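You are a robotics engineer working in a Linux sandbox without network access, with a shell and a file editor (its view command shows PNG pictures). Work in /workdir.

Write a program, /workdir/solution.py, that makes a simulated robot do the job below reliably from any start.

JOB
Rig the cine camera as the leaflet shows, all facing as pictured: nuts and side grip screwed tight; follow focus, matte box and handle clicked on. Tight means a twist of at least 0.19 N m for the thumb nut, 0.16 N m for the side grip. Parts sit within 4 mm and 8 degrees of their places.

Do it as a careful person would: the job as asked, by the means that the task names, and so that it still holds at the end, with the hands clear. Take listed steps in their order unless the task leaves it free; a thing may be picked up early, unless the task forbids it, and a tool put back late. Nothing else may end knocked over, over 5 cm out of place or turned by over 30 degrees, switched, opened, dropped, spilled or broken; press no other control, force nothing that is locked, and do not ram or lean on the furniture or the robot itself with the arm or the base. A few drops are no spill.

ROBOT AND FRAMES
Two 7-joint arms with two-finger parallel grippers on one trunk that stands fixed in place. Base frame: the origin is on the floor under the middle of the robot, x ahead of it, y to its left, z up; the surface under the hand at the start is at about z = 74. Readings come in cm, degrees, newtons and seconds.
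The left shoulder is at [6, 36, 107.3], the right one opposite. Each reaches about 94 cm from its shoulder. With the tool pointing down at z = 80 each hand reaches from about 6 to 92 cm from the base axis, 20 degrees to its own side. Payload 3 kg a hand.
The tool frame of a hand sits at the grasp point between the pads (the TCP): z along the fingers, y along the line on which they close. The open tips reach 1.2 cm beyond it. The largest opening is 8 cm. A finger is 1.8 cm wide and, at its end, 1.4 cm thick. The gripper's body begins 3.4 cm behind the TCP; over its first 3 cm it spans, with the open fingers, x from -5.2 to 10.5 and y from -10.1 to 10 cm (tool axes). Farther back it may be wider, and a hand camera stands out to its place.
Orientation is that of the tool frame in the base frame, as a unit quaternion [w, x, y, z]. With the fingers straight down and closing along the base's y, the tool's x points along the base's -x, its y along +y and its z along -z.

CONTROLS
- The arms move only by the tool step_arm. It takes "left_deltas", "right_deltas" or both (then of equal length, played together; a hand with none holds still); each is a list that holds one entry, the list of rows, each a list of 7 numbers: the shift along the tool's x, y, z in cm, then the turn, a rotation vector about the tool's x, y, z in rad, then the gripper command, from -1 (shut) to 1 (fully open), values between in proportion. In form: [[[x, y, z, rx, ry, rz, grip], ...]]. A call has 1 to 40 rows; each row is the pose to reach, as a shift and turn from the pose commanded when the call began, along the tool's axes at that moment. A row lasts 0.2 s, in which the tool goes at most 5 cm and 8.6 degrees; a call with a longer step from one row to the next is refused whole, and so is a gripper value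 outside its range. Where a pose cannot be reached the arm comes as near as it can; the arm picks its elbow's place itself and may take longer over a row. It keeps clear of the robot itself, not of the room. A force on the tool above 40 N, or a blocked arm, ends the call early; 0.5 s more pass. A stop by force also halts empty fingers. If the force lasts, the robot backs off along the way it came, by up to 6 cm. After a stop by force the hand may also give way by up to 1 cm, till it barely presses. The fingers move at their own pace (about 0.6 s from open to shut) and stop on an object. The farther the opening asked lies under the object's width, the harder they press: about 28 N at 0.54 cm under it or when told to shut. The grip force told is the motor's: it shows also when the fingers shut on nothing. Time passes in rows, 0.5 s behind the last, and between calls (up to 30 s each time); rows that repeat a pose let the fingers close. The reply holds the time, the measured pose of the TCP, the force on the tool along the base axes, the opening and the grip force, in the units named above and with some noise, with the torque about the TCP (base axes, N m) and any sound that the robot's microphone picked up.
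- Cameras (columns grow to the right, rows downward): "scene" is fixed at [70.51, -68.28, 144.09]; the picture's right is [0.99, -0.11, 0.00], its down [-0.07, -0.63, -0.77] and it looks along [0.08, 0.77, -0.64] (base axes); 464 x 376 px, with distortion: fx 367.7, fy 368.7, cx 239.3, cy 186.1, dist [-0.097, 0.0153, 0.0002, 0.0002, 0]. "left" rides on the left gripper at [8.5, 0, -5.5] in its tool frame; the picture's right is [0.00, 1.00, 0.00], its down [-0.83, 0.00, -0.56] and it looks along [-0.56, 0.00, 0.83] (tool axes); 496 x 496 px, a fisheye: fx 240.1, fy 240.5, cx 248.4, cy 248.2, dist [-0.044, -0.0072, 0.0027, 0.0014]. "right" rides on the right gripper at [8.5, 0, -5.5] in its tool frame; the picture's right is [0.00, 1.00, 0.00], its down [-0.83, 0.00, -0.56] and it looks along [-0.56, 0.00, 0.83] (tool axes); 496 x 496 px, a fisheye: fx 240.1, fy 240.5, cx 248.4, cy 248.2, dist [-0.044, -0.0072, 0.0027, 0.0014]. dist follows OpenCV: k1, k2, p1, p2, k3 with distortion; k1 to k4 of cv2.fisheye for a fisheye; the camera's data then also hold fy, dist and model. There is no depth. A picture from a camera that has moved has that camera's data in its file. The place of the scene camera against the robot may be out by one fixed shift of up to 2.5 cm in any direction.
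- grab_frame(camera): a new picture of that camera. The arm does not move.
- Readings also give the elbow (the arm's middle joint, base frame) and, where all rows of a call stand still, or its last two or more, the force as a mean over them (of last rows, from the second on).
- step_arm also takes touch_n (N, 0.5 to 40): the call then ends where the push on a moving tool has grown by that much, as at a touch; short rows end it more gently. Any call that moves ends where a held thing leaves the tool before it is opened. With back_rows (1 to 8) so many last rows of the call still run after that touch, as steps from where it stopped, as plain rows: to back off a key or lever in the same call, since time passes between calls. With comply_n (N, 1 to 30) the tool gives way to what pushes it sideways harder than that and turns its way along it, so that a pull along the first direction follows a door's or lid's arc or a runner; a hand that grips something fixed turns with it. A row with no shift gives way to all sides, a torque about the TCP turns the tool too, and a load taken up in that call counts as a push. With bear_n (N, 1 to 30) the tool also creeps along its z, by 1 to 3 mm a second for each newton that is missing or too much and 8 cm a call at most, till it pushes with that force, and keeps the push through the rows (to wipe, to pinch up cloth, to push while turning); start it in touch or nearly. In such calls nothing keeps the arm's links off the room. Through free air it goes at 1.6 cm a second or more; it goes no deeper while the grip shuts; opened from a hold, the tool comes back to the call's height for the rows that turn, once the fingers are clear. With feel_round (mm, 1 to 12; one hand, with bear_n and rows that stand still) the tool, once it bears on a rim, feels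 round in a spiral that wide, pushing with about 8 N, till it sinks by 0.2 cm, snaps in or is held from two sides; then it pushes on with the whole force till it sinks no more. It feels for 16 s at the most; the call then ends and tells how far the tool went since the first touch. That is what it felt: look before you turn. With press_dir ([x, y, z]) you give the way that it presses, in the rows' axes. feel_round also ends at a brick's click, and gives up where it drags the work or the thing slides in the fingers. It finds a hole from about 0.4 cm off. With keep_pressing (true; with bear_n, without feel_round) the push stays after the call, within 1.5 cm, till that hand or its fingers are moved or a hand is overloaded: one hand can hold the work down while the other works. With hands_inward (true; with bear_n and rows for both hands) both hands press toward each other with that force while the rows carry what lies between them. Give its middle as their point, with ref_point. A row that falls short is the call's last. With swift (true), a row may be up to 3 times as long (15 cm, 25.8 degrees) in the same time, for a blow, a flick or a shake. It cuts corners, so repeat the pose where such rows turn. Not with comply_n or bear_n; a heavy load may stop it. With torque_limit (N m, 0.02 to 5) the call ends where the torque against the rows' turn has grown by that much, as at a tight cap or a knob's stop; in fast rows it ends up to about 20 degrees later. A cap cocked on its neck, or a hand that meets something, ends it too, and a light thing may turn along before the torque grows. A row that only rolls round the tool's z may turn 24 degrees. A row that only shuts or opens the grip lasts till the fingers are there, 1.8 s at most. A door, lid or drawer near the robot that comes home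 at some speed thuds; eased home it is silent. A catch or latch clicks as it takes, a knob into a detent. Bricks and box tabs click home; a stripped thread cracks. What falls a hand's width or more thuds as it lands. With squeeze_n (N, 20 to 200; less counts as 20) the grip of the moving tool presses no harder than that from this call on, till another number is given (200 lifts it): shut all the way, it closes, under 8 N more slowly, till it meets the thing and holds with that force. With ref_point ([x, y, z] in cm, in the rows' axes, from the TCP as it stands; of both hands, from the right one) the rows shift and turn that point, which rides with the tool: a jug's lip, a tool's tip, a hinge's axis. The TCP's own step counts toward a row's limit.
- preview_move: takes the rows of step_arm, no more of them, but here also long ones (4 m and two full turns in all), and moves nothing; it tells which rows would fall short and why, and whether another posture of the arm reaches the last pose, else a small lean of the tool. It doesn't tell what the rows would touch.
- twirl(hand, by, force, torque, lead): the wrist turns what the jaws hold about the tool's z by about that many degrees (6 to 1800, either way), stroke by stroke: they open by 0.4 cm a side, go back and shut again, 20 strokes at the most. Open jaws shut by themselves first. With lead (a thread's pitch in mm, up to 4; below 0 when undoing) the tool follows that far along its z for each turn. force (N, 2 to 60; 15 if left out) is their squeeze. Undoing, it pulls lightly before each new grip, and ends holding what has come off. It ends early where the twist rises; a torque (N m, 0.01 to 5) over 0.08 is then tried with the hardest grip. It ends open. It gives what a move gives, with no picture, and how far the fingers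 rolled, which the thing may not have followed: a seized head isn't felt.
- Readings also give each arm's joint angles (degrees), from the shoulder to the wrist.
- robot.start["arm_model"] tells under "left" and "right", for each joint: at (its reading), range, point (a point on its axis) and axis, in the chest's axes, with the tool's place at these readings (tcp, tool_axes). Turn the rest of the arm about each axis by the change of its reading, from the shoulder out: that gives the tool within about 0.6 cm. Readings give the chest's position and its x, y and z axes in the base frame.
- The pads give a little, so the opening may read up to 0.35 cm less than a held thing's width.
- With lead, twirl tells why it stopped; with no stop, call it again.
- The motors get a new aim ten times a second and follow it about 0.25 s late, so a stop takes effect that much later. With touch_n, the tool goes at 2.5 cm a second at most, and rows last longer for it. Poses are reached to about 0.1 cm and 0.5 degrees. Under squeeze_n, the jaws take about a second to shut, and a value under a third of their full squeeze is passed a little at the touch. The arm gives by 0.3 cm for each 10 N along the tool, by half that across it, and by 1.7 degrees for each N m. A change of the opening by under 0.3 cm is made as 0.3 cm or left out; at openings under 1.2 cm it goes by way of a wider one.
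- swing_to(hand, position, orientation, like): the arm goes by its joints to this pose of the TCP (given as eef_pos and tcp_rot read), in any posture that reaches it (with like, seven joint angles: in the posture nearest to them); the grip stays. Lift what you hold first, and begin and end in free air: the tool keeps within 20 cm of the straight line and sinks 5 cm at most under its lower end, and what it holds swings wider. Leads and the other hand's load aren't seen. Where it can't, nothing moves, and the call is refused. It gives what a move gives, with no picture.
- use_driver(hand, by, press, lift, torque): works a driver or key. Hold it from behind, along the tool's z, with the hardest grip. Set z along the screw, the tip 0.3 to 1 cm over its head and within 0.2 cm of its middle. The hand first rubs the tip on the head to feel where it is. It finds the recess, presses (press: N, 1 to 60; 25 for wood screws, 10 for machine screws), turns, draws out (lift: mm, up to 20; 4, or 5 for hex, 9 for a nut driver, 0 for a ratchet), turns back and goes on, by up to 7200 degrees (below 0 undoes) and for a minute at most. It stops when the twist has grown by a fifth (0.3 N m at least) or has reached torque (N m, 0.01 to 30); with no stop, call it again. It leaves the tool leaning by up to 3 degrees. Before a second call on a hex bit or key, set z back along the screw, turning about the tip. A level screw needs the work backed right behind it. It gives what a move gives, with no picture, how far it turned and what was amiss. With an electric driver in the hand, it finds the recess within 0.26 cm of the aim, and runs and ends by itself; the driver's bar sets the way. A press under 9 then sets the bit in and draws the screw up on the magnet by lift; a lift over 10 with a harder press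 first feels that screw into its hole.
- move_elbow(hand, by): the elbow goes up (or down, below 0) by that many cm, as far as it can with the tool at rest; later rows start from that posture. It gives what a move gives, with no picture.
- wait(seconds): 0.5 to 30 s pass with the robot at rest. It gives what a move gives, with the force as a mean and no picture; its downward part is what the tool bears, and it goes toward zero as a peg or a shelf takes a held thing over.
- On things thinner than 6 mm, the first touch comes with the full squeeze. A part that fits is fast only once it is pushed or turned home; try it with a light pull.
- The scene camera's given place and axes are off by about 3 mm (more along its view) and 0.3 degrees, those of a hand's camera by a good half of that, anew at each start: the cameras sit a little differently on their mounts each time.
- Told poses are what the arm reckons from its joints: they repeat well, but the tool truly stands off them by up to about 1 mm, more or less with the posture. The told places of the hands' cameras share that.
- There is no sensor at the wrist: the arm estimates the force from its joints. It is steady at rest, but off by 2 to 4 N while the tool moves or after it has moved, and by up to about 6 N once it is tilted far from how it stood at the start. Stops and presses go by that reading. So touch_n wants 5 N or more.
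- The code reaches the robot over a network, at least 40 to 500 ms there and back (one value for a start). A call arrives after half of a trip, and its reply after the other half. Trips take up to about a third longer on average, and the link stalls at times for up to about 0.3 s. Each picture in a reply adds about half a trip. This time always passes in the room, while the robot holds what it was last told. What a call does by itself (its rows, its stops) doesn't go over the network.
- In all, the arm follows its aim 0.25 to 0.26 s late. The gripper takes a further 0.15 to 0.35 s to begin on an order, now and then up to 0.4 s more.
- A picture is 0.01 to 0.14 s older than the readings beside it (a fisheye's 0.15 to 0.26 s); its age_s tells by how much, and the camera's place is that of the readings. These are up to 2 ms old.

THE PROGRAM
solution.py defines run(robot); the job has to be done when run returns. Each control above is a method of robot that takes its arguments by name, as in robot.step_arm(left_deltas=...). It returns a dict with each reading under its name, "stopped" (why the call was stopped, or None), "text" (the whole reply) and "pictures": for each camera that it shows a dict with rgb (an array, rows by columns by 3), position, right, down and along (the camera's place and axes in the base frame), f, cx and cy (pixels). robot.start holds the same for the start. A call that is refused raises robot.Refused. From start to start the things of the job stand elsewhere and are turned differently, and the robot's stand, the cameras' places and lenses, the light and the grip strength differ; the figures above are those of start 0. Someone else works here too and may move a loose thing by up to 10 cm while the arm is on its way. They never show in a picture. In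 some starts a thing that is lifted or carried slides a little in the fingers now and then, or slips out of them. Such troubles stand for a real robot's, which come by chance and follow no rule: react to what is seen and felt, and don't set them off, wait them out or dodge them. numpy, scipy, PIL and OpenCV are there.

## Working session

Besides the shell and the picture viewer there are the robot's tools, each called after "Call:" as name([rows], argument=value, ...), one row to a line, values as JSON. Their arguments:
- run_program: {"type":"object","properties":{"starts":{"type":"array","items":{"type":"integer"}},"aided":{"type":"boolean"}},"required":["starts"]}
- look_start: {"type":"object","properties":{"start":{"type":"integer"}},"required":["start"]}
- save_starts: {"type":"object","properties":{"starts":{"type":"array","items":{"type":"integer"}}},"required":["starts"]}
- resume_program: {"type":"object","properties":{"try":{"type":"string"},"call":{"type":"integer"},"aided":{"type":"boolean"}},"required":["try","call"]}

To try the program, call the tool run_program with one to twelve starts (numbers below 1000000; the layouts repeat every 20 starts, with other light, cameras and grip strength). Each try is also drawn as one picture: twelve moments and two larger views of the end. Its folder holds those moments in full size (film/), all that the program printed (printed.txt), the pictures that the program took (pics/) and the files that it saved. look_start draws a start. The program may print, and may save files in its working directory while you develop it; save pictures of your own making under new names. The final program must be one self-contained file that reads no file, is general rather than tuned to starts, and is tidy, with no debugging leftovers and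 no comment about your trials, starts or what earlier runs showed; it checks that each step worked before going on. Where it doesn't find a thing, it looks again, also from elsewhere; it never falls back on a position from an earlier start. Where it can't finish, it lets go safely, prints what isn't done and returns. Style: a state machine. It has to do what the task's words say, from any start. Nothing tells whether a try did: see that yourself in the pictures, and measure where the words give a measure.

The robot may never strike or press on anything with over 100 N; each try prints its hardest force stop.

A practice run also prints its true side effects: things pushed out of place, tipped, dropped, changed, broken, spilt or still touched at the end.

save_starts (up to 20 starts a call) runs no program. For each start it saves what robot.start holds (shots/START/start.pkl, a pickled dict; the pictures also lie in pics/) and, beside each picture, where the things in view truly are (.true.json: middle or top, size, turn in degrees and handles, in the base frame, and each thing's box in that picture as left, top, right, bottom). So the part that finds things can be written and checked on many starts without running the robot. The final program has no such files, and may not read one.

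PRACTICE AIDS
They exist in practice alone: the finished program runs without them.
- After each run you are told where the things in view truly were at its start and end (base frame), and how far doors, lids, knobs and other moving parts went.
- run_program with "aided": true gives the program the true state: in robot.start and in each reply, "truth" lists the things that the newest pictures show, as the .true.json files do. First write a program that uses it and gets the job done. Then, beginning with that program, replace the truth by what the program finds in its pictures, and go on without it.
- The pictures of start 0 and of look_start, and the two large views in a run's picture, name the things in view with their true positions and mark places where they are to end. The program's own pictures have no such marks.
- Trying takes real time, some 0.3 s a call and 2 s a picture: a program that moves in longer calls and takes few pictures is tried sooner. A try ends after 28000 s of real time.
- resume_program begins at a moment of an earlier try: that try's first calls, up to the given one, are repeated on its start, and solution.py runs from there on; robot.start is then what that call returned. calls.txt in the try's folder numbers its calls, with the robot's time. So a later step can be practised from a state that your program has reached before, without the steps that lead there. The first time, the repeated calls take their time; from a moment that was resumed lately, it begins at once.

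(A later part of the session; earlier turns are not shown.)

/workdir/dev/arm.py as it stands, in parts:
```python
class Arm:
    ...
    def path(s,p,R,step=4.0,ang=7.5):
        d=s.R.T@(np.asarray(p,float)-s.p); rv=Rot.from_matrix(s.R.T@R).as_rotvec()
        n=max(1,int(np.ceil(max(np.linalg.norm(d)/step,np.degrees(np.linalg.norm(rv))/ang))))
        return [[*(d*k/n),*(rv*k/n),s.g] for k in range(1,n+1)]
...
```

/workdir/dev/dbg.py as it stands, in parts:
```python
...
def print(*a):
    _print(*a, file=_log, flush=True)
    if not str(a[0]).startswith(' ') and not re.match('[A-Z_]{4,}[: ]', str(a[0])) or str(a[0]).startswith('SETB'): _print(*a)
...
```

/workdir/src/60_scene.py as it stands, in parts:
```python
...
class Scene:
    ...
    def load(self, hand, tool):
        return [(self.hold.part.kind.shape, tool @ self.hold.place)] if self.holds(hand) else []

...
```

View /workdir/runs/049_start72/film.png

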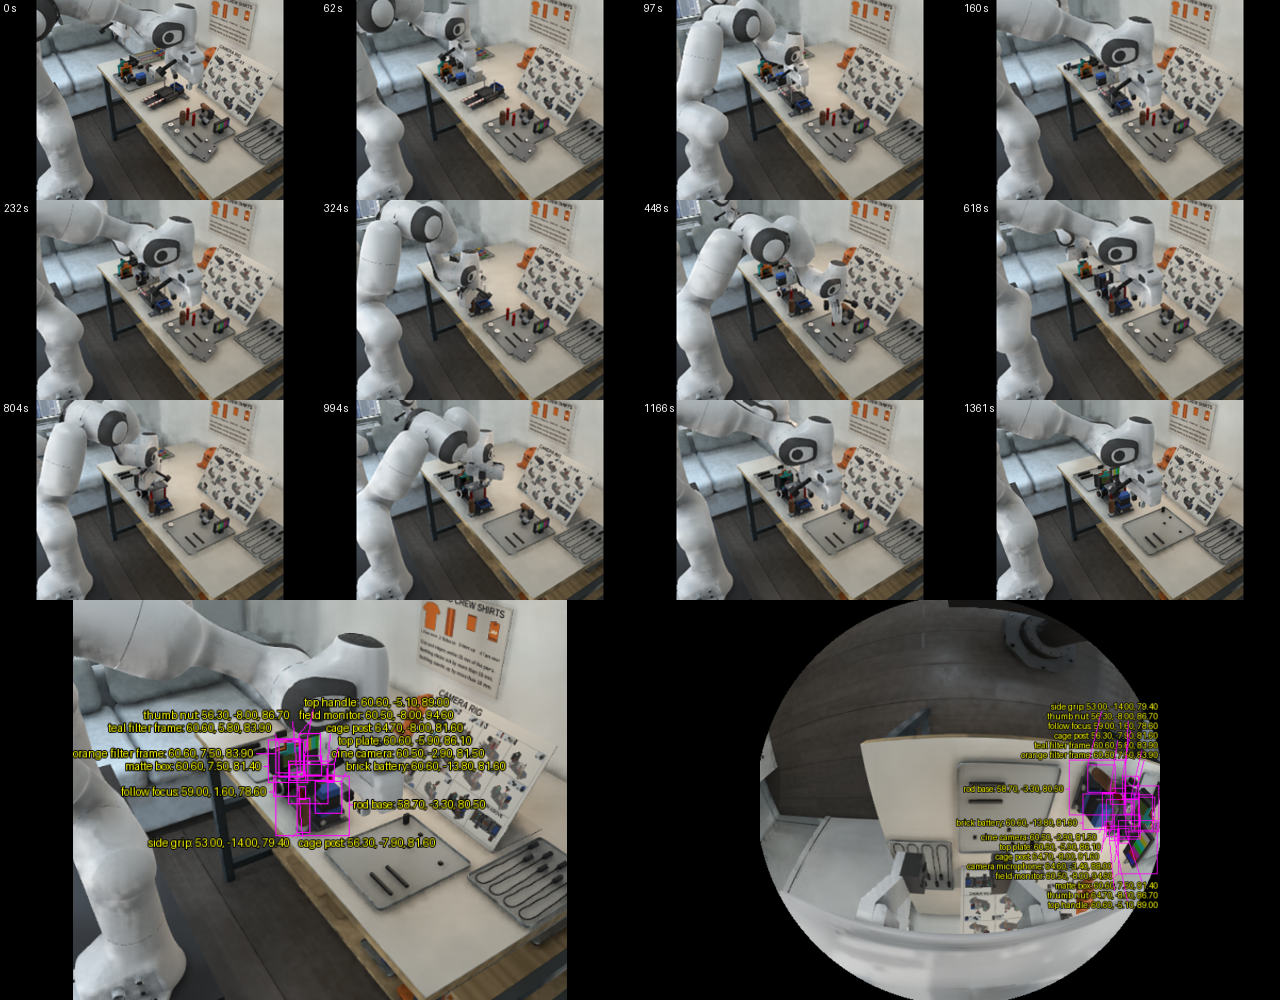

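Call:
run_program(starts=[80,81,82,83,84,85,86,87,88,89])

```text
start 80: the program ran to its end; ended at 1280 s after 589 calls; force stops 0; side effects: none; picture: runs/050_start80/film.png
truly, at the start (base frame, cm): rod base middle [80.5, 2.4, 80.5], turned 7.0 degrees; cine camera middle [78.4, 31.8, 77.9], turned -100.0 degrees; orange filter frame middle [65.3, 39.4, 79.6], turned -90.0 degrees; teal filter frame middle [65.3, 43.9, 79.6], turned -90.0 degrees; brick battery middle [69.4, 27.1, 78.0], turned -90.0 degrees; top plate middle [65.1, -27.3, 76.1], turned -93.0 degrees; cage post middle [71.8, -13.6, 78.0], turned -93.0 degrees; cage post middle [71.5, -18.6, 78.0], turned -93.0 degrees; camera microphone middle [77.0, -20.4, 76.4], turned -93.0 degrees; field monitor middle [79.0, -29.9, 78.0], turned -93.0 degrees; follow focus middle [66.3, 32.9, 77.0], turned -90.0 degrees; matte box middle [59.0, 50.3, 79.3], turned -98.0 degrees; thumb nut middle [61.8, -13.2, 75.1], turned 87.0 degrees; thumb nut middle [61.5, -18.6, 75.1], turned 87.0 degrees; side grip middle [66.7, -15.9, 78.8], turned 87.0 degrees; top handle middle [82.7, -16.1, 77.4], turned -93.0 degrees
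truly, at the end (base frame, cm): rod base middle [61.7, 7.0, 80.5], turned -80.0 degrees; cine camera middle [63.4, 7.8, 81.5], turned -80.0 degrees; orange filter frame middle [61.7, 18.0, 83.8], turned -80.0 degrees; teal filter frame middle [62.0, 16.3, 83.8], turned -80.0 degrees; brick battery middle [65.3, -2.9, 81.6], turned -81.0 degrees; top plate middle [63.9, 4.8, 86.1], turned -80.0 degrees; cage post middle [68.4, 3.5, 81.6], turned -57.0 degrees; cage post middle [60.2, 2.1, 81.6], turned -83.0 degrees; camera microphone middle [67.4, 8.1, 88.0], turned -80.0 degrees; field monitor middle [64.3, 2.8, 94.6], turned -79.0 degrees; follow focus middle [61.2, 12.0, 78.6], turned -80.0 degrees; matte box middle [61.7, 17.9, 81.3], turned -80.0 degrees; thumb nut middle [60.2, 2.0, 86.7], turned 90.0 degrees; thumb nut middle [68.5, 3.5, 86.7], turned 99.0 degrees; side grip middle [58.0, -4.5, 79.4], turned 98.0 degrees; top handle middle [63.8, 5.7, 89.0], turned -80.0 degrees
thumb nut: it slipped out of the fingers
thumb nut: it slipped out of the fingers
The camera is rigged.

start 81: the program ran to its end; ended at 1167 s after 532 calls; force stops 0; side effects: none; picture: runs/050_start81/film.png
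truly, at the start (base frame, cm): rod base middle [53.7, -9.6, 80.5], turned -27.0 degrees; cine camera middle [65.0, 16.2, 77.9], turned -91.0 degrees; orange filter frame middle [49.6, 24.5, 79.6], turned -91.0 degrees; teal filter frame middle [49.7, 29.0, 79.6], turned -91.0 degrees; brick battery middle [53.5, 12.2, 78.0], turned -91.0 degrees; top plate middle [51.3, -49.7, 76.0], turned -169.0 degrees; cage post middle [57.6, -29.2, 78.0], turned -92.0 degrees; cage post middle [57.4, -34.2, 78.0], turned -92.0 degrees; camera microphone middle [62.8, -35.9, 76.4], turned -92.0 degrees; field monitor middle [65.1, -45.4, 78.0], turned -92.0 degrees; follow focus middle [50.5, 18.0, 77.0], turned -91.0 degrees; matte box middle [63.1, 28.7, 79.7], turned -91.0 degrees; thumb nut middle [47.6, -28.9, 75.1], turned 88.0 degrees; thumb nut middle [47.4, -34.4, 75.1], turned 88.0 degrees; side grip middle [52.5, -31.5, 78.8], turned 88.0 degrees; top handle middle [68.5, -31.5, 77.4], turned -92.0 degrees
truly, at the end (base frame, cm): rod base middle [51.8, -7.3, 80.5], turned -90.0 degrees; cine camera middle [53.6, -6.9, 81.5], turned -90.0 degrees; orange filter frame middle [53.7, 3.5, 83.8], turned -90.0 degrees; teal filter frame middle [53.7, 1.7, 83.8], turned -90.0 degrees; brick battery middle [53.5, -17.8, 81.6], turned -90.0 degrees; top plate middle [53.6, -9.9, 86.1], turned -91.0 degrees; cage post middle [49.4, -12.0, 81.6], turned -92.0 degrees; cage post middle [57.8, -12.0, 81.6], turned -65.0 degrees; camera microphone middle [57.6, -7.4, 88.0], turned -90.0 degrees; field monitor middle [53.6, -12.0, 94.6], turned -89.0 degrees; follow focus middle [52.1, -2.4, 78.6], turned -90.0 degrees; matte box middle [53.7, 3.4, 81.3], turned -90.0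 degrees; thumb nut middle [57.8, -12.0, 86.7], turned 71.0 degrees; thumb nut middle [49.4, -12.0, 86.7], turned 58.0 degrees; side grip middle [46.0, -18.1, 79.4], turned 88.0 degrees; top handle middle [53.6, -9.1, 89.0], turned -90.0 degrees
top plate: it slipped out of the fingers
The camera is rigged.

start 82: the program ran to its end; ended at 1045 s after 508 calls; force stops 0; side effects: none; picture: runs/050_start82/film.png
truly, at the start (base frame, cm): rod base middle [66.5, -3.5, 80.5], turned 159.0 degrees; cine camera middle [65.5, 26.3, 77.9], turned -90.0 degrees; orange filter frame middle [50.0, 34.5, 79.6], turned -90.0 degrees; teal filter frame middle [50.0, 39.0, 79.6], turned -90.0 degrees; brick battery middle [54.0, 22.2, 78.0], turned -90.0 degrees; top plate middle [52.4, -35.9, 76.1], turned -89.0 degrees; cage post middle [58.2, -21.8, 78.0], turned -89.0 degrees; cage post middle [58.3, -26.8, 78.0], turned -89.0 degrees; camera microphone middle [63.8, -28.3, 76.4], turned -89.0 degrees; field monitor middle [66.4, -37.7, 78.0], turned -89.0 degrees; follow focus middle [50.9, 28.0, 77.0], turned -90.0 degrees; matte box middle [67.8, 38.8, 79.7], turned -70.0 degrees; thumb nut middle [48.2, -22.0, 75.1], turned 91.0 degrees; thumb nut middle [48.3, -27.5, 75.1], turned 91.0 degrees; side grip middle [53.2, -24.4, 78.8], turned 91.0 degrees; top handle middle [69.2, -23.7, 77.4], turned -89.0 degrees
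truly, at the end (base frame, cm): rod base middle [52.5, -1.3, 80.5], turned -91.0 degrees; cine camera middle [54.3, -0.8, 81.5], turned -91.0 degrees; orange filter frame middle [54.4, 9.6, 83.8], turned -90.0 degrees; teal filter frame middle [54.4, 7.8, 83.8], turned -91.0 degrees; brick battery middle [54.2, -11.7, 81.6], turned -91.0 degrees; top plate middle [54.3, -3.9, 86.1], turned -91.0 degrees; cage post middle [58.5, -6.0, 81.6], turned -62.0 degrees; cage post middle [50.0, -5.9, 81.6], turned -89.0 degrees; camera microphone middle [58.4, -1.3, 88.0], turned -91.0 degrees; field monitor middle [54.3, -6.0, 94.6], turned -90.0 degrees; follow focus middle [52.8, 3.7, 78.6], turned -91.0 degrees; matte box middle [54.5, 9.5, 81.3], turned -91.0 degrees; thumb nut middle [58.5, -6.0, 86.7], turned 150.0 degrees; thumb nut middle [50.1, -5.9, 86.7], turned 61.0 degrees; side grip middle [46.7, -11.9, 79.4], turned 90.0 degrees; top handle middle [54.3, -3.0, 89.0], turned -90.0 degrees
The camera is rigged.

start 83: the program ran to its end; ended at 1209 s after 533 calls; force stops 0; side effects: none; picture: runs/050_start83/film.png
truly, at the start (base frame, cm): rod base middle [66.5, -15.8, 80.5], turned -165.0 degrees; cine camera middle [70.5, 16.3, 77.9], turned -90.0 degrees; orange filter frame middle [55.0, 24.5, 79.6], turned -90.0 degrees; teal filter frame middle [55.0, 29.0, 79.6], turned -90.0 degrees; brick battery middle [59.0, 12.2, 78.0], turned -90.0 degrees; top plate middle [58.0, -52.5, 76.0], turned 87.0 degrees; cage post middle [63.4, -31.7, 78.0], turned -90.0 degrees; cage post middle [63.4, -36.7, 78.0], turned -90.0 degrees; camera microphone middle [68.9, -38.3, 76.4], turned -90.0 degrees; field monitor middle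 [71.4, -47.7, 78.0], turned -90.0 degrees; follow focus middle [55.9, 18.0, 77.0], turned -90.0 degrees; matte box middle [68.5, 28.8, 79.7], turned -90.0 degrees; thumb nut middle [53.4, -31.7, 75.1], turned 90.0 degrees; thumb nut middle [53.4, -37.2, 75.1], turned 90.0 degrees; side grip middle [58.4, -34.2, 78.8], turned 90.0 degrees; top handle middle [74.4, -33.8, 77.4], turned -90.0 degrees
truly, at the end (base frame, cm): rod base middle [53.9, -7.5, 80.5], turned -91.0 degrees; cine camera middle [55.7, -7.0, 81.5], turned -91.0 degrees; orange filter frame middle [56.0, 3.3, 83.8], turned -91.0 degrees; teal filter frame middle [55.9, 1.6, 83.8], turned -91.0 degrees; brick battery middle [55.5, -17.9, 81.6], turned -91.0 degrees; top plate middle [55.7, -10.1, 86.1], turned -91.0 degrees; cage post middle [59.9, -12.2, 81.6], turned -63.0 degrees; cage post middle [51.5, -12.0, 81.6], turned -91.0 degrees; camera microphone middle [59.8, -7.6, 88.0], turned -91.0 degrees; field monitor middle [55.7, -12.2, 94.6], turned -91.0 degrees; follow focus middle [54.3, -2.5, 78.6], turned -91.0 degrees; matte box middle [56.0, 3.2, 81.3], turned -91.0 degrees; thumb nut middle [59.9, -12.2, 86.7], turned 81.0 degrees; thumb nut middle [51.5, -12.1, 86.7], turned 83.0 degrees; side grip middle [48.1, -18.1, 79.4], turned 89.0 degrees; top handle middle [55.8, -9.2, 89.0], turned -92.0 degrees
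thumb nut: it is no longer where it was seen
The camera is rigged.

start 84: the program ran to its end; ended at 1060 s after 501 calls; force stops 0; side effects: none; picture: runs/050_start84/film.png
truly, at the start (base frame, cm): rod base middle [58.0, -3.5, 80.5], turned 10.0 degrees; cine camera middle [71.8, 25.3, 77.9], turned 86.0 degrees; orange filter frame middle [54.4, 32.8, 79.6], turned -85.0 degrees; teal filter frame middle [54.0, 37.2, 79.6], turned -85.0 degrees; brick battery middle [59.4, 20.8, 78.0], turned -85.0 degrees; top plate middle [52.0, -36.4, 76.0], turned 124.0 degrees; cage post middle [62.6, -18.7, 78.0], turned -87.0 degrees; cage post middle [62.9, -23.7, 78.0], turned -87.0 degrees; camera microphone middle [68.4, -25.1, 76.4], turned -87.0 degrees; field monitor middle [71.4, -34.3, 78.0], turned -87.0 degrees; follow focus middle [55.9, 26.4, 77.0], turned -85.0 degrees; matte box middle [67.5, 38.2, 79.7], turned -85.0 degrees; thumb nut middle [52.6, -19.2, 75.1], turned 93.0 degrees; thumb nut middle [52.9, -24.7, 75.1], turned 93.0 degrees; side grip middle [57.7, -21.5, 78.8], turned 93.0 degrees; top handle middle [73.7, -20.2, 77.4], turned -87.0 degrees
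truly, at the end (base frame, cm): rod base middle [56.6, 1.7, 80.5], turned -90.0 degrees; cine camera middle [58.4, 2.2, 81.5], turned -90.0 degrees; orange filter frame middle [58.4, 12.6, 83.8], turned -90.0 degrees; teal filter frame middle [58.4, 10.8, 83.8], turned -90.0 degrees; brick battery middle [58.4, -8.7, 81.6], turned -91.0 degrees; top plate middle [58.5, -0.8, 86.1], turned -91.0 degrees; cage post middle [62.6, -2.9, 81.6], turned -60.0 degrees; cage post middle [54.2, -2.9, 81.6], turned -87.0 degrees; camera microphone middle [62.5, 1.7, 88.0], turned -90.0 degrees; field monitor middle [58.4, -3.0, 94.6], turned -90.0 degrees; follow focus middle [56.9, 6.7, 78.6], turned -90.0 degrees; matte box middle [58.5, 12.5, 81.3], turned -90.0 degrees; thumb nut middle [62.6, -2.9, 86.7], turned 78.0 degrees; thumb nut middle [54.2, -2.9, 86.7], turned 47.0 degrees; side grip middle [50.9, -9.0, 79.4], turned 93.0 degrees; top handle middle [58.4, 0.0, 89.0], turned -90.0 degrees
The camera is rigged.

start 85: the program ran to its end; ended at 1088 s after 516 calls; force stops 0; side effects: none; picture: runs/050_start85/film.png
truly, at the start (base frame, cm): rod base middle [60.4, 4.1, 80.5], turned 59.0 degrees; cine camera middle [59.9, 29.6, 77.9], turned 89.0 degrees; orange filter frame middle [45.0, 39.5, 79.6], turned -90.0 degrees; teal filter frame middle [45.0, 44.0, 79.6], turned -90.0 degrees; brick battery middle [49.0, 27.2, 78.0], turned -90.0 degrees; top plate middle [42.1, -36.5, 76.0], turned -105.0 degrees; cage post middle [51.5, -17.0, 78.0], turned -90.0 degrees; cage post middle [51.5, -22.0, 78.0], turned -90.0 degrees; camera microphone middle [57.0, -23.6, 76.4], turned -90.0 degrees; field monitor middle [59.5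, -33.0, 78.0], turned -90.0 degrees; follow focus middle [45.9, 33.0, 77.0], turned -90.0 degrees; matte box middle [58.5, 43.8, 79.7], turned -90.0 degrees; thumb nut middle [41.5, -17.0, 75.1], turned 90.0 degrees; thumb nut middle [41.5, -22.5, 75.1], turned 90.0 degrees; side grip middle [46.5, -19.5, 78.8], turned 90.0 degrees; top handle middle [62.5, -19.0, 77.4], turned -90.0 degrees
truly, at the end (base frame, cm): rod base middle [52.5, 3.8, 80.5], turned -90.0 degrees; cine camera middle [54.4, 4.3, 81.5], turned -90.0 degrees; orange filter frame middle [54.5, 14.7, 83.8], turned -91.0 degrees; teal filter frame middle [54.5, 12.9, 83.8], turned -91.0 degrees; brick battery middle [54.3, -6.6, 81.6], turned -91.0 degrees; top plate middle [54.4, 1.3, 86.1], turned -91.0 degrees; cage post middle [58.5, -0.9, 81.6], turned -65.0 degrees; cage post middle [50.1, -0.8, 81.6], turned -90.0 degrees; camera microphone middle [58.4, 3.9, 88.0], turned -90.0 degrees; field monitor middle [54.3, -0.8, 94.6], turned -91.0 degrees; follow focus middle [52.8, 8.8, 78.6], turned -91.0 degrees; matte box middle [54.4, 14.6, 81.3], turned -91.0 degrees; thumb nut middle [50.1, -0.8, 86.7], turned 50.0 degrees; thumb nut middle [58.5, -0.9, 86.7], turned 80.0 degrees; side grip middle [46.7, -6.9, 79.4], turned 90.0 degrees; top handle middle [54.4, 2.1, 89.0], turned -91.0 degrees
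The camera is rigged.

start 86: the program ran to its end; ended at 1159 s after 506 calls; force stops 0; side effects: none; picture: runs/050_start86/film.png
truly, at the start (base frame, cm): rod base middle [60.6, 3.8, 80.5], turned 26.0 degrees; cine camera middle [70.5, 31.3, 77.9], turned -90.0 degrees; orange filter frame middle [55.0, 39.5, 79.6], turned -90.0 degrees; teal filter frame middle [55.0, 44.0, 79.6], turned -90.0 degrees; brick battery middle [59.0, 27.2, 78.0], turned -90.0 degrees; top plate middle [57.5, -31.5, 76.1], turned -144.0 degrees; cage post middle [63.6, -15.6, 78.0], turned -94.0 degrees; cage post middle [63.2, -20.6, 78.0], turned -94.0 degrees; camera microphone middle [68.6, -22.6, 76.4], turned -94.0 degrees; field monitor middle [70.5, -32.1, 78.0], turned -94.0 degrees; follow focus middle [55.9, 33.0, 77.0], turned -90.0 degrees; matte box middle [68.5, 43.8, 79.7], turned -90.0 degrees; thumb nut middle [53.6, -15.0, 75.1], turned 86.0 degrees; thumb nut middle [53.2, -20.5, 75.1], turned 86.0 degrees; side grip middle [58.4, -17.8, 78.8], turned 86.0 degrees; top handle middle [74.4, -18.4, 77.4], turned -94.0 degrees
truly, at the end (base frame, cm): rod base middle [53.8, 5.2, 80.5], turned -90.0 degrees; cine camera middle [55.7, 5.6, 81.5], turned -90.0 degrees; orange filter frame middle [55.7, 16.0, 83.8], turned -90.0 degrees; teal filter frame middle [55.7, 14.2, 83.8], turned -90.0 degrees; brick battery middle [55.6, -5.3, 81.6], turned -90.0 degrees; top plate middle [55.6, 2.6, 86.1], turned -90.0 degrees; cage post middle [51.5, 0.6, 81.6], turned -94.0 degrees; cage post middle [59.9, 0.5, 81.6], turned -66.0 degrees; camera microphone middle [59.6, 5.2, 88.0], turned -90.0 degrees; field monitor middle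 [55.6, 0.5, 94.6], turned -89.0 degrees; follow focus middle [54.2, 10.1, 78.6], turned -90.0 degrees; matte box middle [55.7, 15.9, 81.3], turned -90.0 degrees; thumb nut middle [59.9, 0.5, 86.7], turned 85.0 degrees; thumb nut middle [51.5, 0.5, 86.7], turned 55.0 degrees; side grip middle [48.1, -5.5, 79.4], turned 86.0 degrees; top handle middle [55.6, 3.4, 89.0], turned -89.0 degrees
The camera is rigged.

start 87: the program ran to its end; ended at 1408 s after 567 calls; force stops 0; side effects: none; picture: runs/050_start87/film.png
truly, at the start (base frame, cm): rod base middle [65.5, -6.5, 80.5], turned -50.0 degrees; cine camera middle [70.9, 21.2, 77.9], turned -87.0 degrees; orange filter frame middle [55.0, 28.5, 79.6], turned -87.0 degrees; teal filter frame middle [54.8, 33.0, 79.6], turned -87.0 degrees; brick battery middle [59.7, 16.4, 78.0], turned -87.0 degrees; top plate middle [55.3, -43.3, 76.1], turned 165.0 degrees; cage post middle [61.5, -27.0, 78.0], turned -90.0 degrees; cage post middle [61.5, -32.0, 78.0], turned -90.0 degrees; camera microphone middle [67.0, -33.6, 76.4], turned -90.0 degrees; field monitor middle [69.5, -43.0, 78.0], turned -90.0 degrees; follow focus middle [56.3, 22.1, 77.0], turned -87.0 degrees; matte box middle [68.3, 33.5, 79.7], turned -87.0 degrees; thumb nut middle [51.5, -27.0, 75.1], turned 90.0 degrees; thumb nut middle [51.5, -32.5, 75.1], turned 90.0 degrees; side grip middle [56.5, -29.5, 78.8], turned 90.0 degrees; top handle middle [72.5, -29.0, 77.4], turned -90.0 degrees
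truly, at the end (base frame, cm): rod base middle [53.8, -4.8, 80.5], turned -90.0 degrees; cine camera middle [55.7, -4.3, 81.5], turned -90.0 degrees; orange filter frame middle [55.6, 6.1, 83.8], turned -90.0 degrees; teal filter frame middle [55.6, 4.3, 83.8], turned -90.0 degrees; brick battery middle [55.7, -15.2, 81.6], turned -90.0 degrees; top plate middle [55.6, -7.3, 86.1], turned -90.0 degrees; cage post middle [51.4, -9.5, 81.6], turned -90.0 degrees; cage post middle [59.8, -9.4, 81.6], turned -65.0 degrees; camera microphone middle [59.6, -4.7, 88.0], turned -89.0 degrees; field monitor middle [55.6, -9.5, 94.6], turned -88.0 degrees; follow focus middle [54.1, 0.2, 78.6], turned -90.0 degrees; matte box middle [55.6, 6.0, 81.3], turned -90.0 degrees; thumb nut middle [59.9, -9.4, 86.7], turned 143.0 degrees; thumb nut middle [51.5, -9.4, 86.7], turned 54.0 degrees; side grip middle [48.2, -15.6, 79.4], turned 90.0 degrees; top handle middle [55.6, -6.5, 89.0], turned -89.0 degrees
follow focus: it slipped out of the fingers
The camera is rigged.

start 88: the program ran to its end; ended at 1100 s after 542 calls; force stops 0; side effects: none; picture: runs/050_start88/film.png
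truly, at the start (base frame, cm): rod base middle [62.1, 12.7, 80.5], turned 9.0 degrees; cine camera middle [66.3, 39.0, 77.9], turned 166.0 degrees; orange filter frame middle [50.0, 44.5, 79.6], turned -90.0 degrees; teal filter frame middle [50.0, 49.0, 79.6], turned -90.0 degrees; brick battery middle [54.0, 32.2, 78.0], turned -90.0 degrees; top plate middle [51.1, -32.9, 75.8], turned 6.0 degrees; cage post middle [57.2, -10.7, 78.0], turned -85.0 degrees; cage post middle [57.7, -15.7, 78.0], turned -85.0 degrees; camera microphone middle [63.3, -16.8, 76.4], turned -85.0 degrees; field monitor middle [66.7, -25.9, 78.0], turned -85.0 degrees; follow focus middle [50.9, 38.0, 77.0], turned -90.0 degrees; matte box middle [63.5, 48.8, 79.7], turned -90.0 degrees; thumb nut middle [47.3, -11.6, 75.1], turned 95.0 degrees; thumb nut middle [47.8, -17.1, 75.1], turned 95.0 degrees; side grip middle [52.5, -13.7, 78.8], turned 95.0 degrees; top handle middle [68.4, -11.7, 77.4], turned -85.0 degrees
truly, at the end (base frame, cm): rod base middle [51.0, 9.9, 80.5], turned -90.0 degrees; cine camera middle [52.9, 10.4, 81.5], turned -90.0 degrees; orange filter frame middle [52.9, 20.8, 83.8], turned -90.0 degrees; teal filter frame middle [52.9, 19.0, 83.8], turned -90.0 degrees; brick battery middle [52.8, -0.5, 81.6], turned -90.0 degrees; top plate middle [52.8, 7.4, 86.1], turned -90.0 degrees; cage post middle [57.1, 5.2, 81.6], turned -56.0 degrees; cage post middle [48.7, 5.3, 81.6], turned -84.0 degrees; camera microphone middle [56.8, 10.0, 88.0], turned -90.0 degrees; field monitor middle [52.8, 5.3, 94.6], turned -89.0 degrees; follow focus middle [51.3, 14.9, 78.6], turned -90.0 degrees; matte box middle [52.9, 20.7, 81.3], turned -90.0 degrees; thumb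 nut middle [48.7, 5.3, 86.7], turned 3.0 degrees; thumb nut middle [57.1, 5.3, 86.7], turned 93.0 degrees; side grip middle [45.4, -0.8, 79.4], turned 96.0 degrees; top handle middle [52.8, 8.2, 89.0], turned -90.0 degrees
follow focus: it is no longer where it was seen
The camera is rigged.

start 89: the program ran to its end; ended at 1374 s after 553 calls; force stops 0; side effects: none; picture: runs/050_start89/film.png
truly, at the start (base frame, cm): rod base middle [59.7, -8.8, 80.5], turned 101.0 degrees; cine camera middle [60.5, 16.3, 77.9], turned -90.0 degrees; orange filter frame middle [45.0, 24.5, 79.6], turned -90.0 degrees; teal filter frame middle [45.0, 29.0, 79.6], turned -90.0 degrees; brick battery middle [49.0, 12.2, 78.0], turned -90.0 degrees; top plate middle [49.6, -46.7, 76.1], turned -72.0 degrees; cage post middle [52.0, -31.0, 78.0], turned -85.0 degrees; cage post middle [52.5, -35.9, 78.0], turned -85.0 degrees; camera microphone middle [58.1, -37.1, 76.4], turned -85.0 degrees; field monitor middle [61.4, -46.2, 78.0], turned -85.0 degrees; follow focus middle [43.2, 36.0, 75.5], turned 73.0 degrees; matte box middle [58.5, 28.8, 79.7], turned -90.0 degrees; thumb nut middle [42.1, -31.8, 75.1], turned 95.0 degrees; thumb nut middle [42.5, -37.3, 75.1], turned 95.0 degrees; side grip middle [47.3, -33.9, 78.8], turned 95.0 degrees; top handle middle [63.2, -32.0, 77.4], turned -85.0 degrees
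truly, at the end (base frame, cm): rod base middle [50.2, -8.1, 80.5], turned -90.0 degrees; cine camera middle [52.1, -7.7, 81.5], turned -90.0 degrees; orange filter frame middle [52.1, 2.7, 83.8], turned -90.0 degrees; teal filter frame middle [52.1, 0.9, 83.8], turned -90.0 degrees; brick battery middle [52.0, -18.6, 81.6], turned -90.0 degrees; top plate middle [52.1, -10.7, 86.1], turned -91.0 degrees; cage post middle [47.8, -12.7, 81.6], turned -85.0 degrees; cage post middle [56.3, -12.8, 81.6], turned -57.0 degrees; camera microphone middle [56.1, -8.2, 88.0], turned -91.0 degrees; field monitor middle [52.0, -12.8, 94.6], turned -90.0 degrees; follow focus middle [50.5, -3.2, 78.6], turned -90.0 degrees; matte box middle [52.1, 2.6, 81.3], turned -90.0 degrees; thumb nut middle [56.2, -12.8, 86.7], turned 96.0 degrees; thumb nut middle [47.8, -12.7, 86.7], turned 67.0 degrees; side grip middle [44.5, -18.8, 79.4], turned 80.0 degrees; top handle middle [52.1, -9.8, 89.0], turned -90.0 degrees
follow focus: it slipped out of the fingers
orange filter: it doesn't go onto its seat
The camera is rigged.
```

```bash
cd /workdir && grep -n -i "post" solution.py | head -50; ls; ls runs/050_start89 runs/050_start89/film; ls runs/050_start89/pics | tail -8; cat runs/050_start89/printed.txt | tail
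```

```text
331:def cage_post():
545:POST = Kind(cage_post(), [Pinch("y", (0, 0, 6.3), 1.56)], fold=0)
546:del POST.rests[2:]
1304:        """Rise, and swing by the joints into the usual posture high over the home pose."""
1424:            *(Part("cage post", POST, base, (4.83, side * 4.2, 3.97), 9.1, side * 90) for side in BOTH),
1635:SEARCH_ORDER = [BASE, ORANGE_FILTER, TEAL_FILTER, BATTERY, CAMERA, POST, GRIP, HANDLE, MATTE, FOCUS, NUT, PLATE, MIC,
__pycache__
dev
mk.sh
pics
runs
shots
solution.py
src
start0
v
runs/050_start89:
calls.txt
film
film.png
pics
printed.txt
solution.py

runs/050_start89/film:
00_0s.png
01_67s.png
02_111s.png
03_157s.png
04_238s.png
05_340s.png
06_424s.png
07_587s.png
08_823s.png
09_1017s.png
10_1190s.png
11_1374s.png
601_right.json
601_right.png
603_right.json
603_right.png
605_right.json
605_right.png
607_right.json
607_right.png
follow focus: it slipped out of the fingers
orange filter: it doesn't go onto its seat
The camera is rigged.
```

View /workdir/runs/050_start89/film.png

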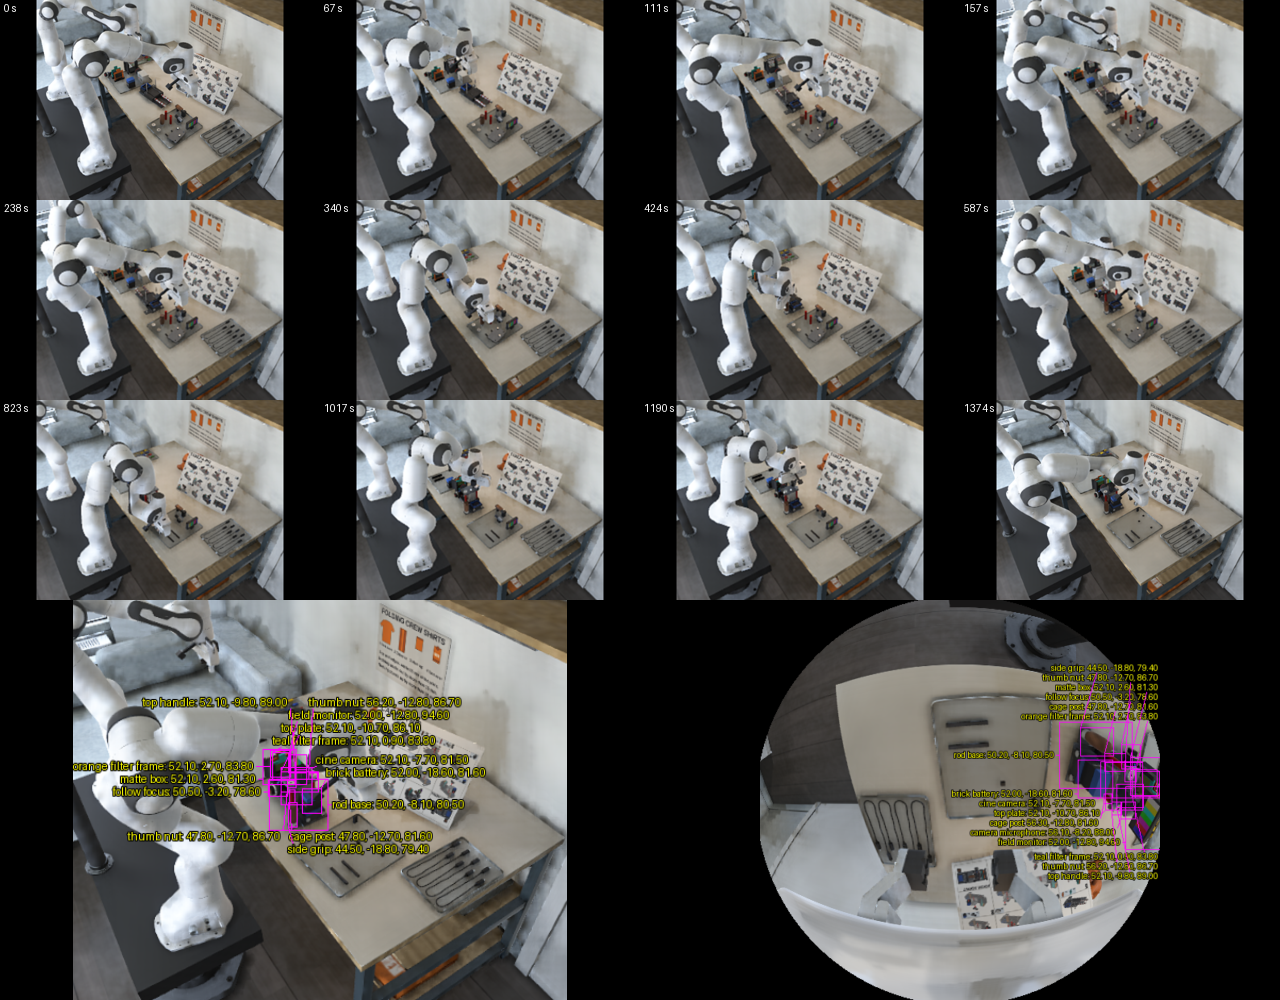

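```bash
cd /workdir && sed -n 325,345p solution.py; sed -n 1410,1445p solution.py; ls v | head -50; ls v | wc -l
```

```text
def top_plate():
    solids = [box(-3.49, 3.49, -5.29, 5.29, 0, 0.77, SLATE),
              box(1.6, 2.6, -0.5, 0.5, 0.77, 1.7, STEEL), box(-2.7, -1.71, 3.5, 4.5, 0.77, 1.7, STEEL)]
    return solids + [rod("z", 2.1, s * 4.2, -SKIN, 0.77 + SKIN, 0.36, HOLE, 12) for s in BOTH]


def cage_post():
    return [rod("z", 0, 0, 0, 7.19, 0.78, RED), rod("z", 0, 0, -SKIN, 7.19 + SKIN, 0.38, HOLE, 12)]


def thumb_nut():
    return [rod("z", 0, 0, 0, 0.41, 0.7, STEEL), rod("z", 0, 0, 0.41, 1.45, 1.25, WHITE),
            rod("z", 0, 0, -SKIN, 1.45 + SKIN, 0.33, HOLE, 12)]


def side_grip():
    return [rod("z", 0, 0, 0, 1.47, 1.28, STEEL),
            lathe("z", 0, 0, [(1.47, 1.29), (2.9, 1.52), (7.0, 1.53), (8.55, 1.33), (8.8, 1.07)], WOOD)]


def microphone():
        seat, top = self.seat_near(place), self.kind.pinches[0].centre
        angle = gap_between(seat, place)[1] if self.kind.fold else tilt(inverse(seat) @ place)
        return np.linalg.norm(apply(seat, top) - apply(place, top)) < 0.35 and angle < 5


def leaflet():
    """The base, then the parts in the order of the leaflet's steps."""
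    base = Part("rod base", BASE)
    matte = Part("matte box", MATTE, base, (-10.65, 0, 1.95), 1.4, 180, clicks=True)
    plate = Part("top plate", PLATE, base, (2.73, 0, 11.17), 1.9, -90)
    handle = Part("top handle", HANDLE, plate, (2.1, 0, 0.77), 0.95, 0, clicks=True)
    return [base,
            Part("follow focus", FOCUS, base, (-4.73, 0, 1.98), 1.4, 90, clicks=True),
            Part("side grip", GRIP, base, (10.96, -7.5, 0.98), 1.22, -90, winding=1440, torque=0.16),
            *(Part("cage post", POST, base, (4.83, side * 4.2, 3.97), 9.1, side * 90) for side in BOTH),
            Part("cine camera", CAMERA, base, (2.43, 0, 3.97), 0.55, 180),
            matte,
            Part("teal filter", TEAL_FILTER, matte, (1.78, 0, 2.63), 7.97, 180),
            Part("orange filter", ORANGE_FILTER, matte, (-0.01, 0, 2.63), 7.97, 180),
            plate,
            *(Part("thumb nut", NUT, base, (4.83, side * 4.2, 11.94), 1.1, side * 90, winding=2190, torque=0.19)
              for side in BOTH),
            Part("microphone", MIC, plate, (-2.2, 4.0, 0.77), 0.95, 0),
            Part("battery", BATTERY, base, (10.62, 0, 3.97), 1.4, -90),
            handle,
            Part("field monitor", MONITOR, handle, (0, 0, 4.98), 0.95, -90)]


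class Hold:
    """A part in a hand: `place` is its pose in the tool frame, `width` the opening on it.

    `play` is how far it may be off about the closing line, where its weight has a lever.
    """

    def __init__(self, hand, part):
        self.hand, self.part, self.width, self.tries = hand, part, hand.opening, 0
a.png
b.png
c.png
l0.png
l1.png
l2.png
sc0.png
sc12.png
sc18.png
sc6.png
10
```

```bash
cd /workdir && ls shots | head -30; python3 - <<'E'
import json,glob
f=sorted(glob.glob('shots/0/pics/*.true.json'))
print(f)
for x in f:
    d=json.load(open(x))
    for t in (d if isinstance(d,list) else d.get('things',d)):
        if 'post' in str(t) or 'nut' in str(t) or 'grip' in str(t): print(t)
    break
E
sed -n 1,400p runs/050_start89/calls.txt | cut -c1-140 | sed -n '170,260p'
```

```text
0
1
10
100
101
102
103
104
105
106
107
108
109
11
110
111
112
113
114
115
116
117
118
12
13
14
15
16
17
18
['shots/0/pics/000_left.true.json', 'shots/0/pics/000_right.true.json', 'shots/0/pics/000_scene.true.json']
{'name': 'cage post', 'centre': [71.8, -13.6, 78.0], 'size': [1.6, 1.6, 7.2], 'yaw': -93.0, 'tilt': 0, 'foot_top_z': [74.4, 81.6], 'box': [43, 223, 67, 248]}
{'name': 'cage post', 'centre': [71.5, -18.6, 78.0], 'size': [1.6, 1.6, 7.2], 'yaw': -93.0, 'tilt': 0, 'foot_top_z': [74.4, 81.6], 'box': [31, 223, 53, 247]}
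{'name': 'thumb nut', 'centre': [61.8, -13.2, 75.1], 'size': [2.5, 2.5, 1.5], 'yaw': 87.0, 'tilt': 0, 'foot_top_z': [74.4, 75.9], 'box': [44, 178, 57, 194]}
{'name': 'thumb nut', 'centre': [61.5, -18.7, 75.1], 'size': [2.5, 2.5, 1.5], 'yaw': 87.0, 'tilt': 0, 'foot_top_z': [74.4, 75.9], 'box': [31, 181, 43, 196]}
{'name': 'side grip', 'centre': [66.7, -15.9, 78.8], 'size': [3.1, 3.1, 8.8], 'yaw': 87.0, 'tilt': 0, 'foot_top_z': [74.4, 83.2], 'box': [24, 200, 56, 234]}
170 460.2 s step_arm
171 461.8 s step_arm
172 463.6 s step_arm
173 465.0 s step_arm
174 466.5 s step_arm
175 469.1 s step_arm
176 470.5 s step_arm
177 472.3 s step_arm
178 473.9 s step_arm
179 475.3 s step_arm
180 477.9 s step_arm
181 479.3 s step_arm
182 481.5 s step_arm
183 482.0 s grab_frame
184 485.3 s step_arm
185 489.3 s step_arm
186 489.8 s grab_frame
187 491.3 s step_arm
188 495.3 s step_arm
189 496.9 s step_arm
190 498.9 s step_arm
191 502.9 s step_arm
192 503.4 s grab_frame
193 506.4 s step_arm
194 506.8 s grab_frame
195 508.8 s step_arm
196 515.6 s step_arm
197 517.2 s step_arm
198 519.6 s step_arm
199 520.1 s grab_frame
200 522.5 s step_arm
201 528.3 s step_arm
202 528.8 s grab_frame
203 530.3 s step_arm
204 534.3 s step_arm
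205 535.9 s step_arm
206 537.9 s step_arm
207 542.1 s step_arm
208 542.5 s grab_frame
209 545.7 s step_arm
210 546.2 s grab_frame
211 548.1 s step_arm
212 554.7 s step_arm
213 556.1 s step_arm
214 558.5 s step_arm
215 559.0 s grab_frame
216 561.5 s step_arm
217 568.1 s step_arm
218 572.5 s step_arm
219 573.0 s grab_frame
220 574.6 s step_arm
221 578.6 s step_arm
222 580.7 s step_arm
223 582.7 s step_arm
224 586.8 s step_arm
225 590.7 s step_arm
226 591.2 s grab_frame
227 594.8 s step_arm
228 595.3 s grab_frame
229 598.1 s step_arm
230 600.6 s step_arm
231 602.2 s step_arm
232 604.4 s step_arm
233 604.9 s grab_frame
234 607.5 s step_arm
235 611.3 s step_arm
236 611.8 s grab_frame
237 613.4 s step_arm
238 617.5 s step_arm
239 623.4 s step_arm
240 625.5 s step_arm
241 629.5 s step_arm
242 633.2 s step_arm
243 633.7 s grab_frame
244 637.0 s step_arm
245 637.5 s grab_frame
246 640.0 s step_arm
247 643.7 s step_arm
248 646.3 s step_arm
249 647.9 s step_arm
250 649.5 s step_arm
251 651.9 s step_arm
252 652.4 s grab_frame
253 654.9 s step_arm
254 658.3 s step_arm
255 658.7 s grab_frame
256 660.4 s step_arm
257 664.4 s step_arm
258 666.0 s step_arm
259 668.1 s step_arm
260 672.7 s step_arm
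```

```bash
cd /workdir && ls runs/050_start89/pics | tr '\n' ' ' | cut -c1-3000; python3 - <<'E'
from PIL import Image
import glob,os
fs=[f for f in sorted(glob.glob('runs/050_start89/pics/*_right.png'))]
pick=[f for f in fs if 185<=int(os.path.basename(f).split('_')[0])<=250]
print(pick)
ims=[Image.open(f).crop((98,130,398,430)).resize((450,450),Image.LANCZOS) for f in pick[:9]]
W=Image.new('RGB',(1350,450*((len(ims)+2)//3)))
for i,m in enumerate(ims): W.paste(m,(450*(i%3),450*(i//3)))
W.save('v/posts.png')
E
```

```text
000_left.json 000_left.png 000_right.json 000_right.png 000_scene.json 000_scene.png 004_left.json 004_left.png 006_left.json 006_left.png 009_left.json 009_left.png 011_left.json 011_left.png 015_right.json 015_right.png 018_right.json 018_right.png 020_right.json 020_right.png 023_right.json 023_right.png 028_right.json 028_right.png 040_right.json 040_right.png 049_left.json 049_left.png 065_left.json 065_left.png 067_left.json 067_left.png 069_left.json 069_left.png 072_left.json 072_left.png 076_right.json 076_right.png 078_right.json 078_right.png 080_right.json 080_right.png 083_right.json 083_right.png 086_left.json 086_left.png 089_left.json 089_left.png 097_left.json 097_left.png 107_left.json 107_left.png 113_left.json 113_left.png 117_left.json 117_left.png 125_left.json 125_left.png 128_left.json 128_left.png 135_left.json 135_left.png 140_right.json 140_right.png 148_right.json 148_right.png 150_right.json 150_right.png 219_right.json 219_right.png 222_right.json 222_right.png 229_right.json 229_right.png 231_right.json 231_right.png 236_right.json 236_right.png 240_right.json 240_right.png 246_right.json 246_right.png 248_right.json 248_right.png 254_right.json 254_right.png 258_left.json 258_left.png 266_left.json 266_left.png 268_left.json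 268_left.png 273_left.json 273_left.png 276_left.json 276_left.png 284_left.json 284_left.png 286_left.json 286_left.png 293_left.json 293_left.png 297_left.json 297_left.png 303_left.json 303_left.png 305_left.json 305_left.png 310_left.json 310_left.png 314_left.json 314_left.png 320_left.json 320_left.png 322_left.json 322_left.png 330_left.json 330_left.png 332_left.json 332_left.png 337_left.json 337_left.png 342_right.json 342_right.png 349_right.json 349_right.png 351_right.json 351_right.png 357_right.json 357_right.png 361_right.json 361_right.png 368_right.json 368_right.png 370_right.json 370_right.png 432_right.json 432_right.png 438_right.json 438_right.png 444_right.json 444_right.png 446_right.json 446_right.png 513_right.json 513_right.png 517_right.json 517_right.png 523_right.json 523_right.png 525_right.json 525_right.png 531_right.json 531_right.png 535_left.json 535_left.png 542_left.json 542_left.png 544_left.json 544_left.png 549_left.json 549_left.png 555_right.json 555_right.png 561_right.json 561_right.png 563_right.json 563_right.png 570_right.json 570_right.png 573_right.json 573_right.png 579_right.json 579_right.png 581_right.json 581_right.png 589_right.json 589_right.png 592_left.json 592_left.png 594_left.json 594_left.png 596_left.json 596_left.png 598_left.json 598_left.png 601_right.json 601_right.png 603_right.json 603_right.png 605_right.json 605_right.png 607_right.json 607_right.png 
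['runs/050_start89/pics/219_right.png', 'runs/050_start89/pics/222_right.png', 'runs/050_start89/pics/229_right.png', 'runs/050_start89/pics/231_right.png', 'runs/050_start89/pics/236_right.png', 'runs/050_start89/pics/240_right.png', 'runs/050_start89/pics/246_right.png', 'runs/050_start89/pics/248_right.png']
```

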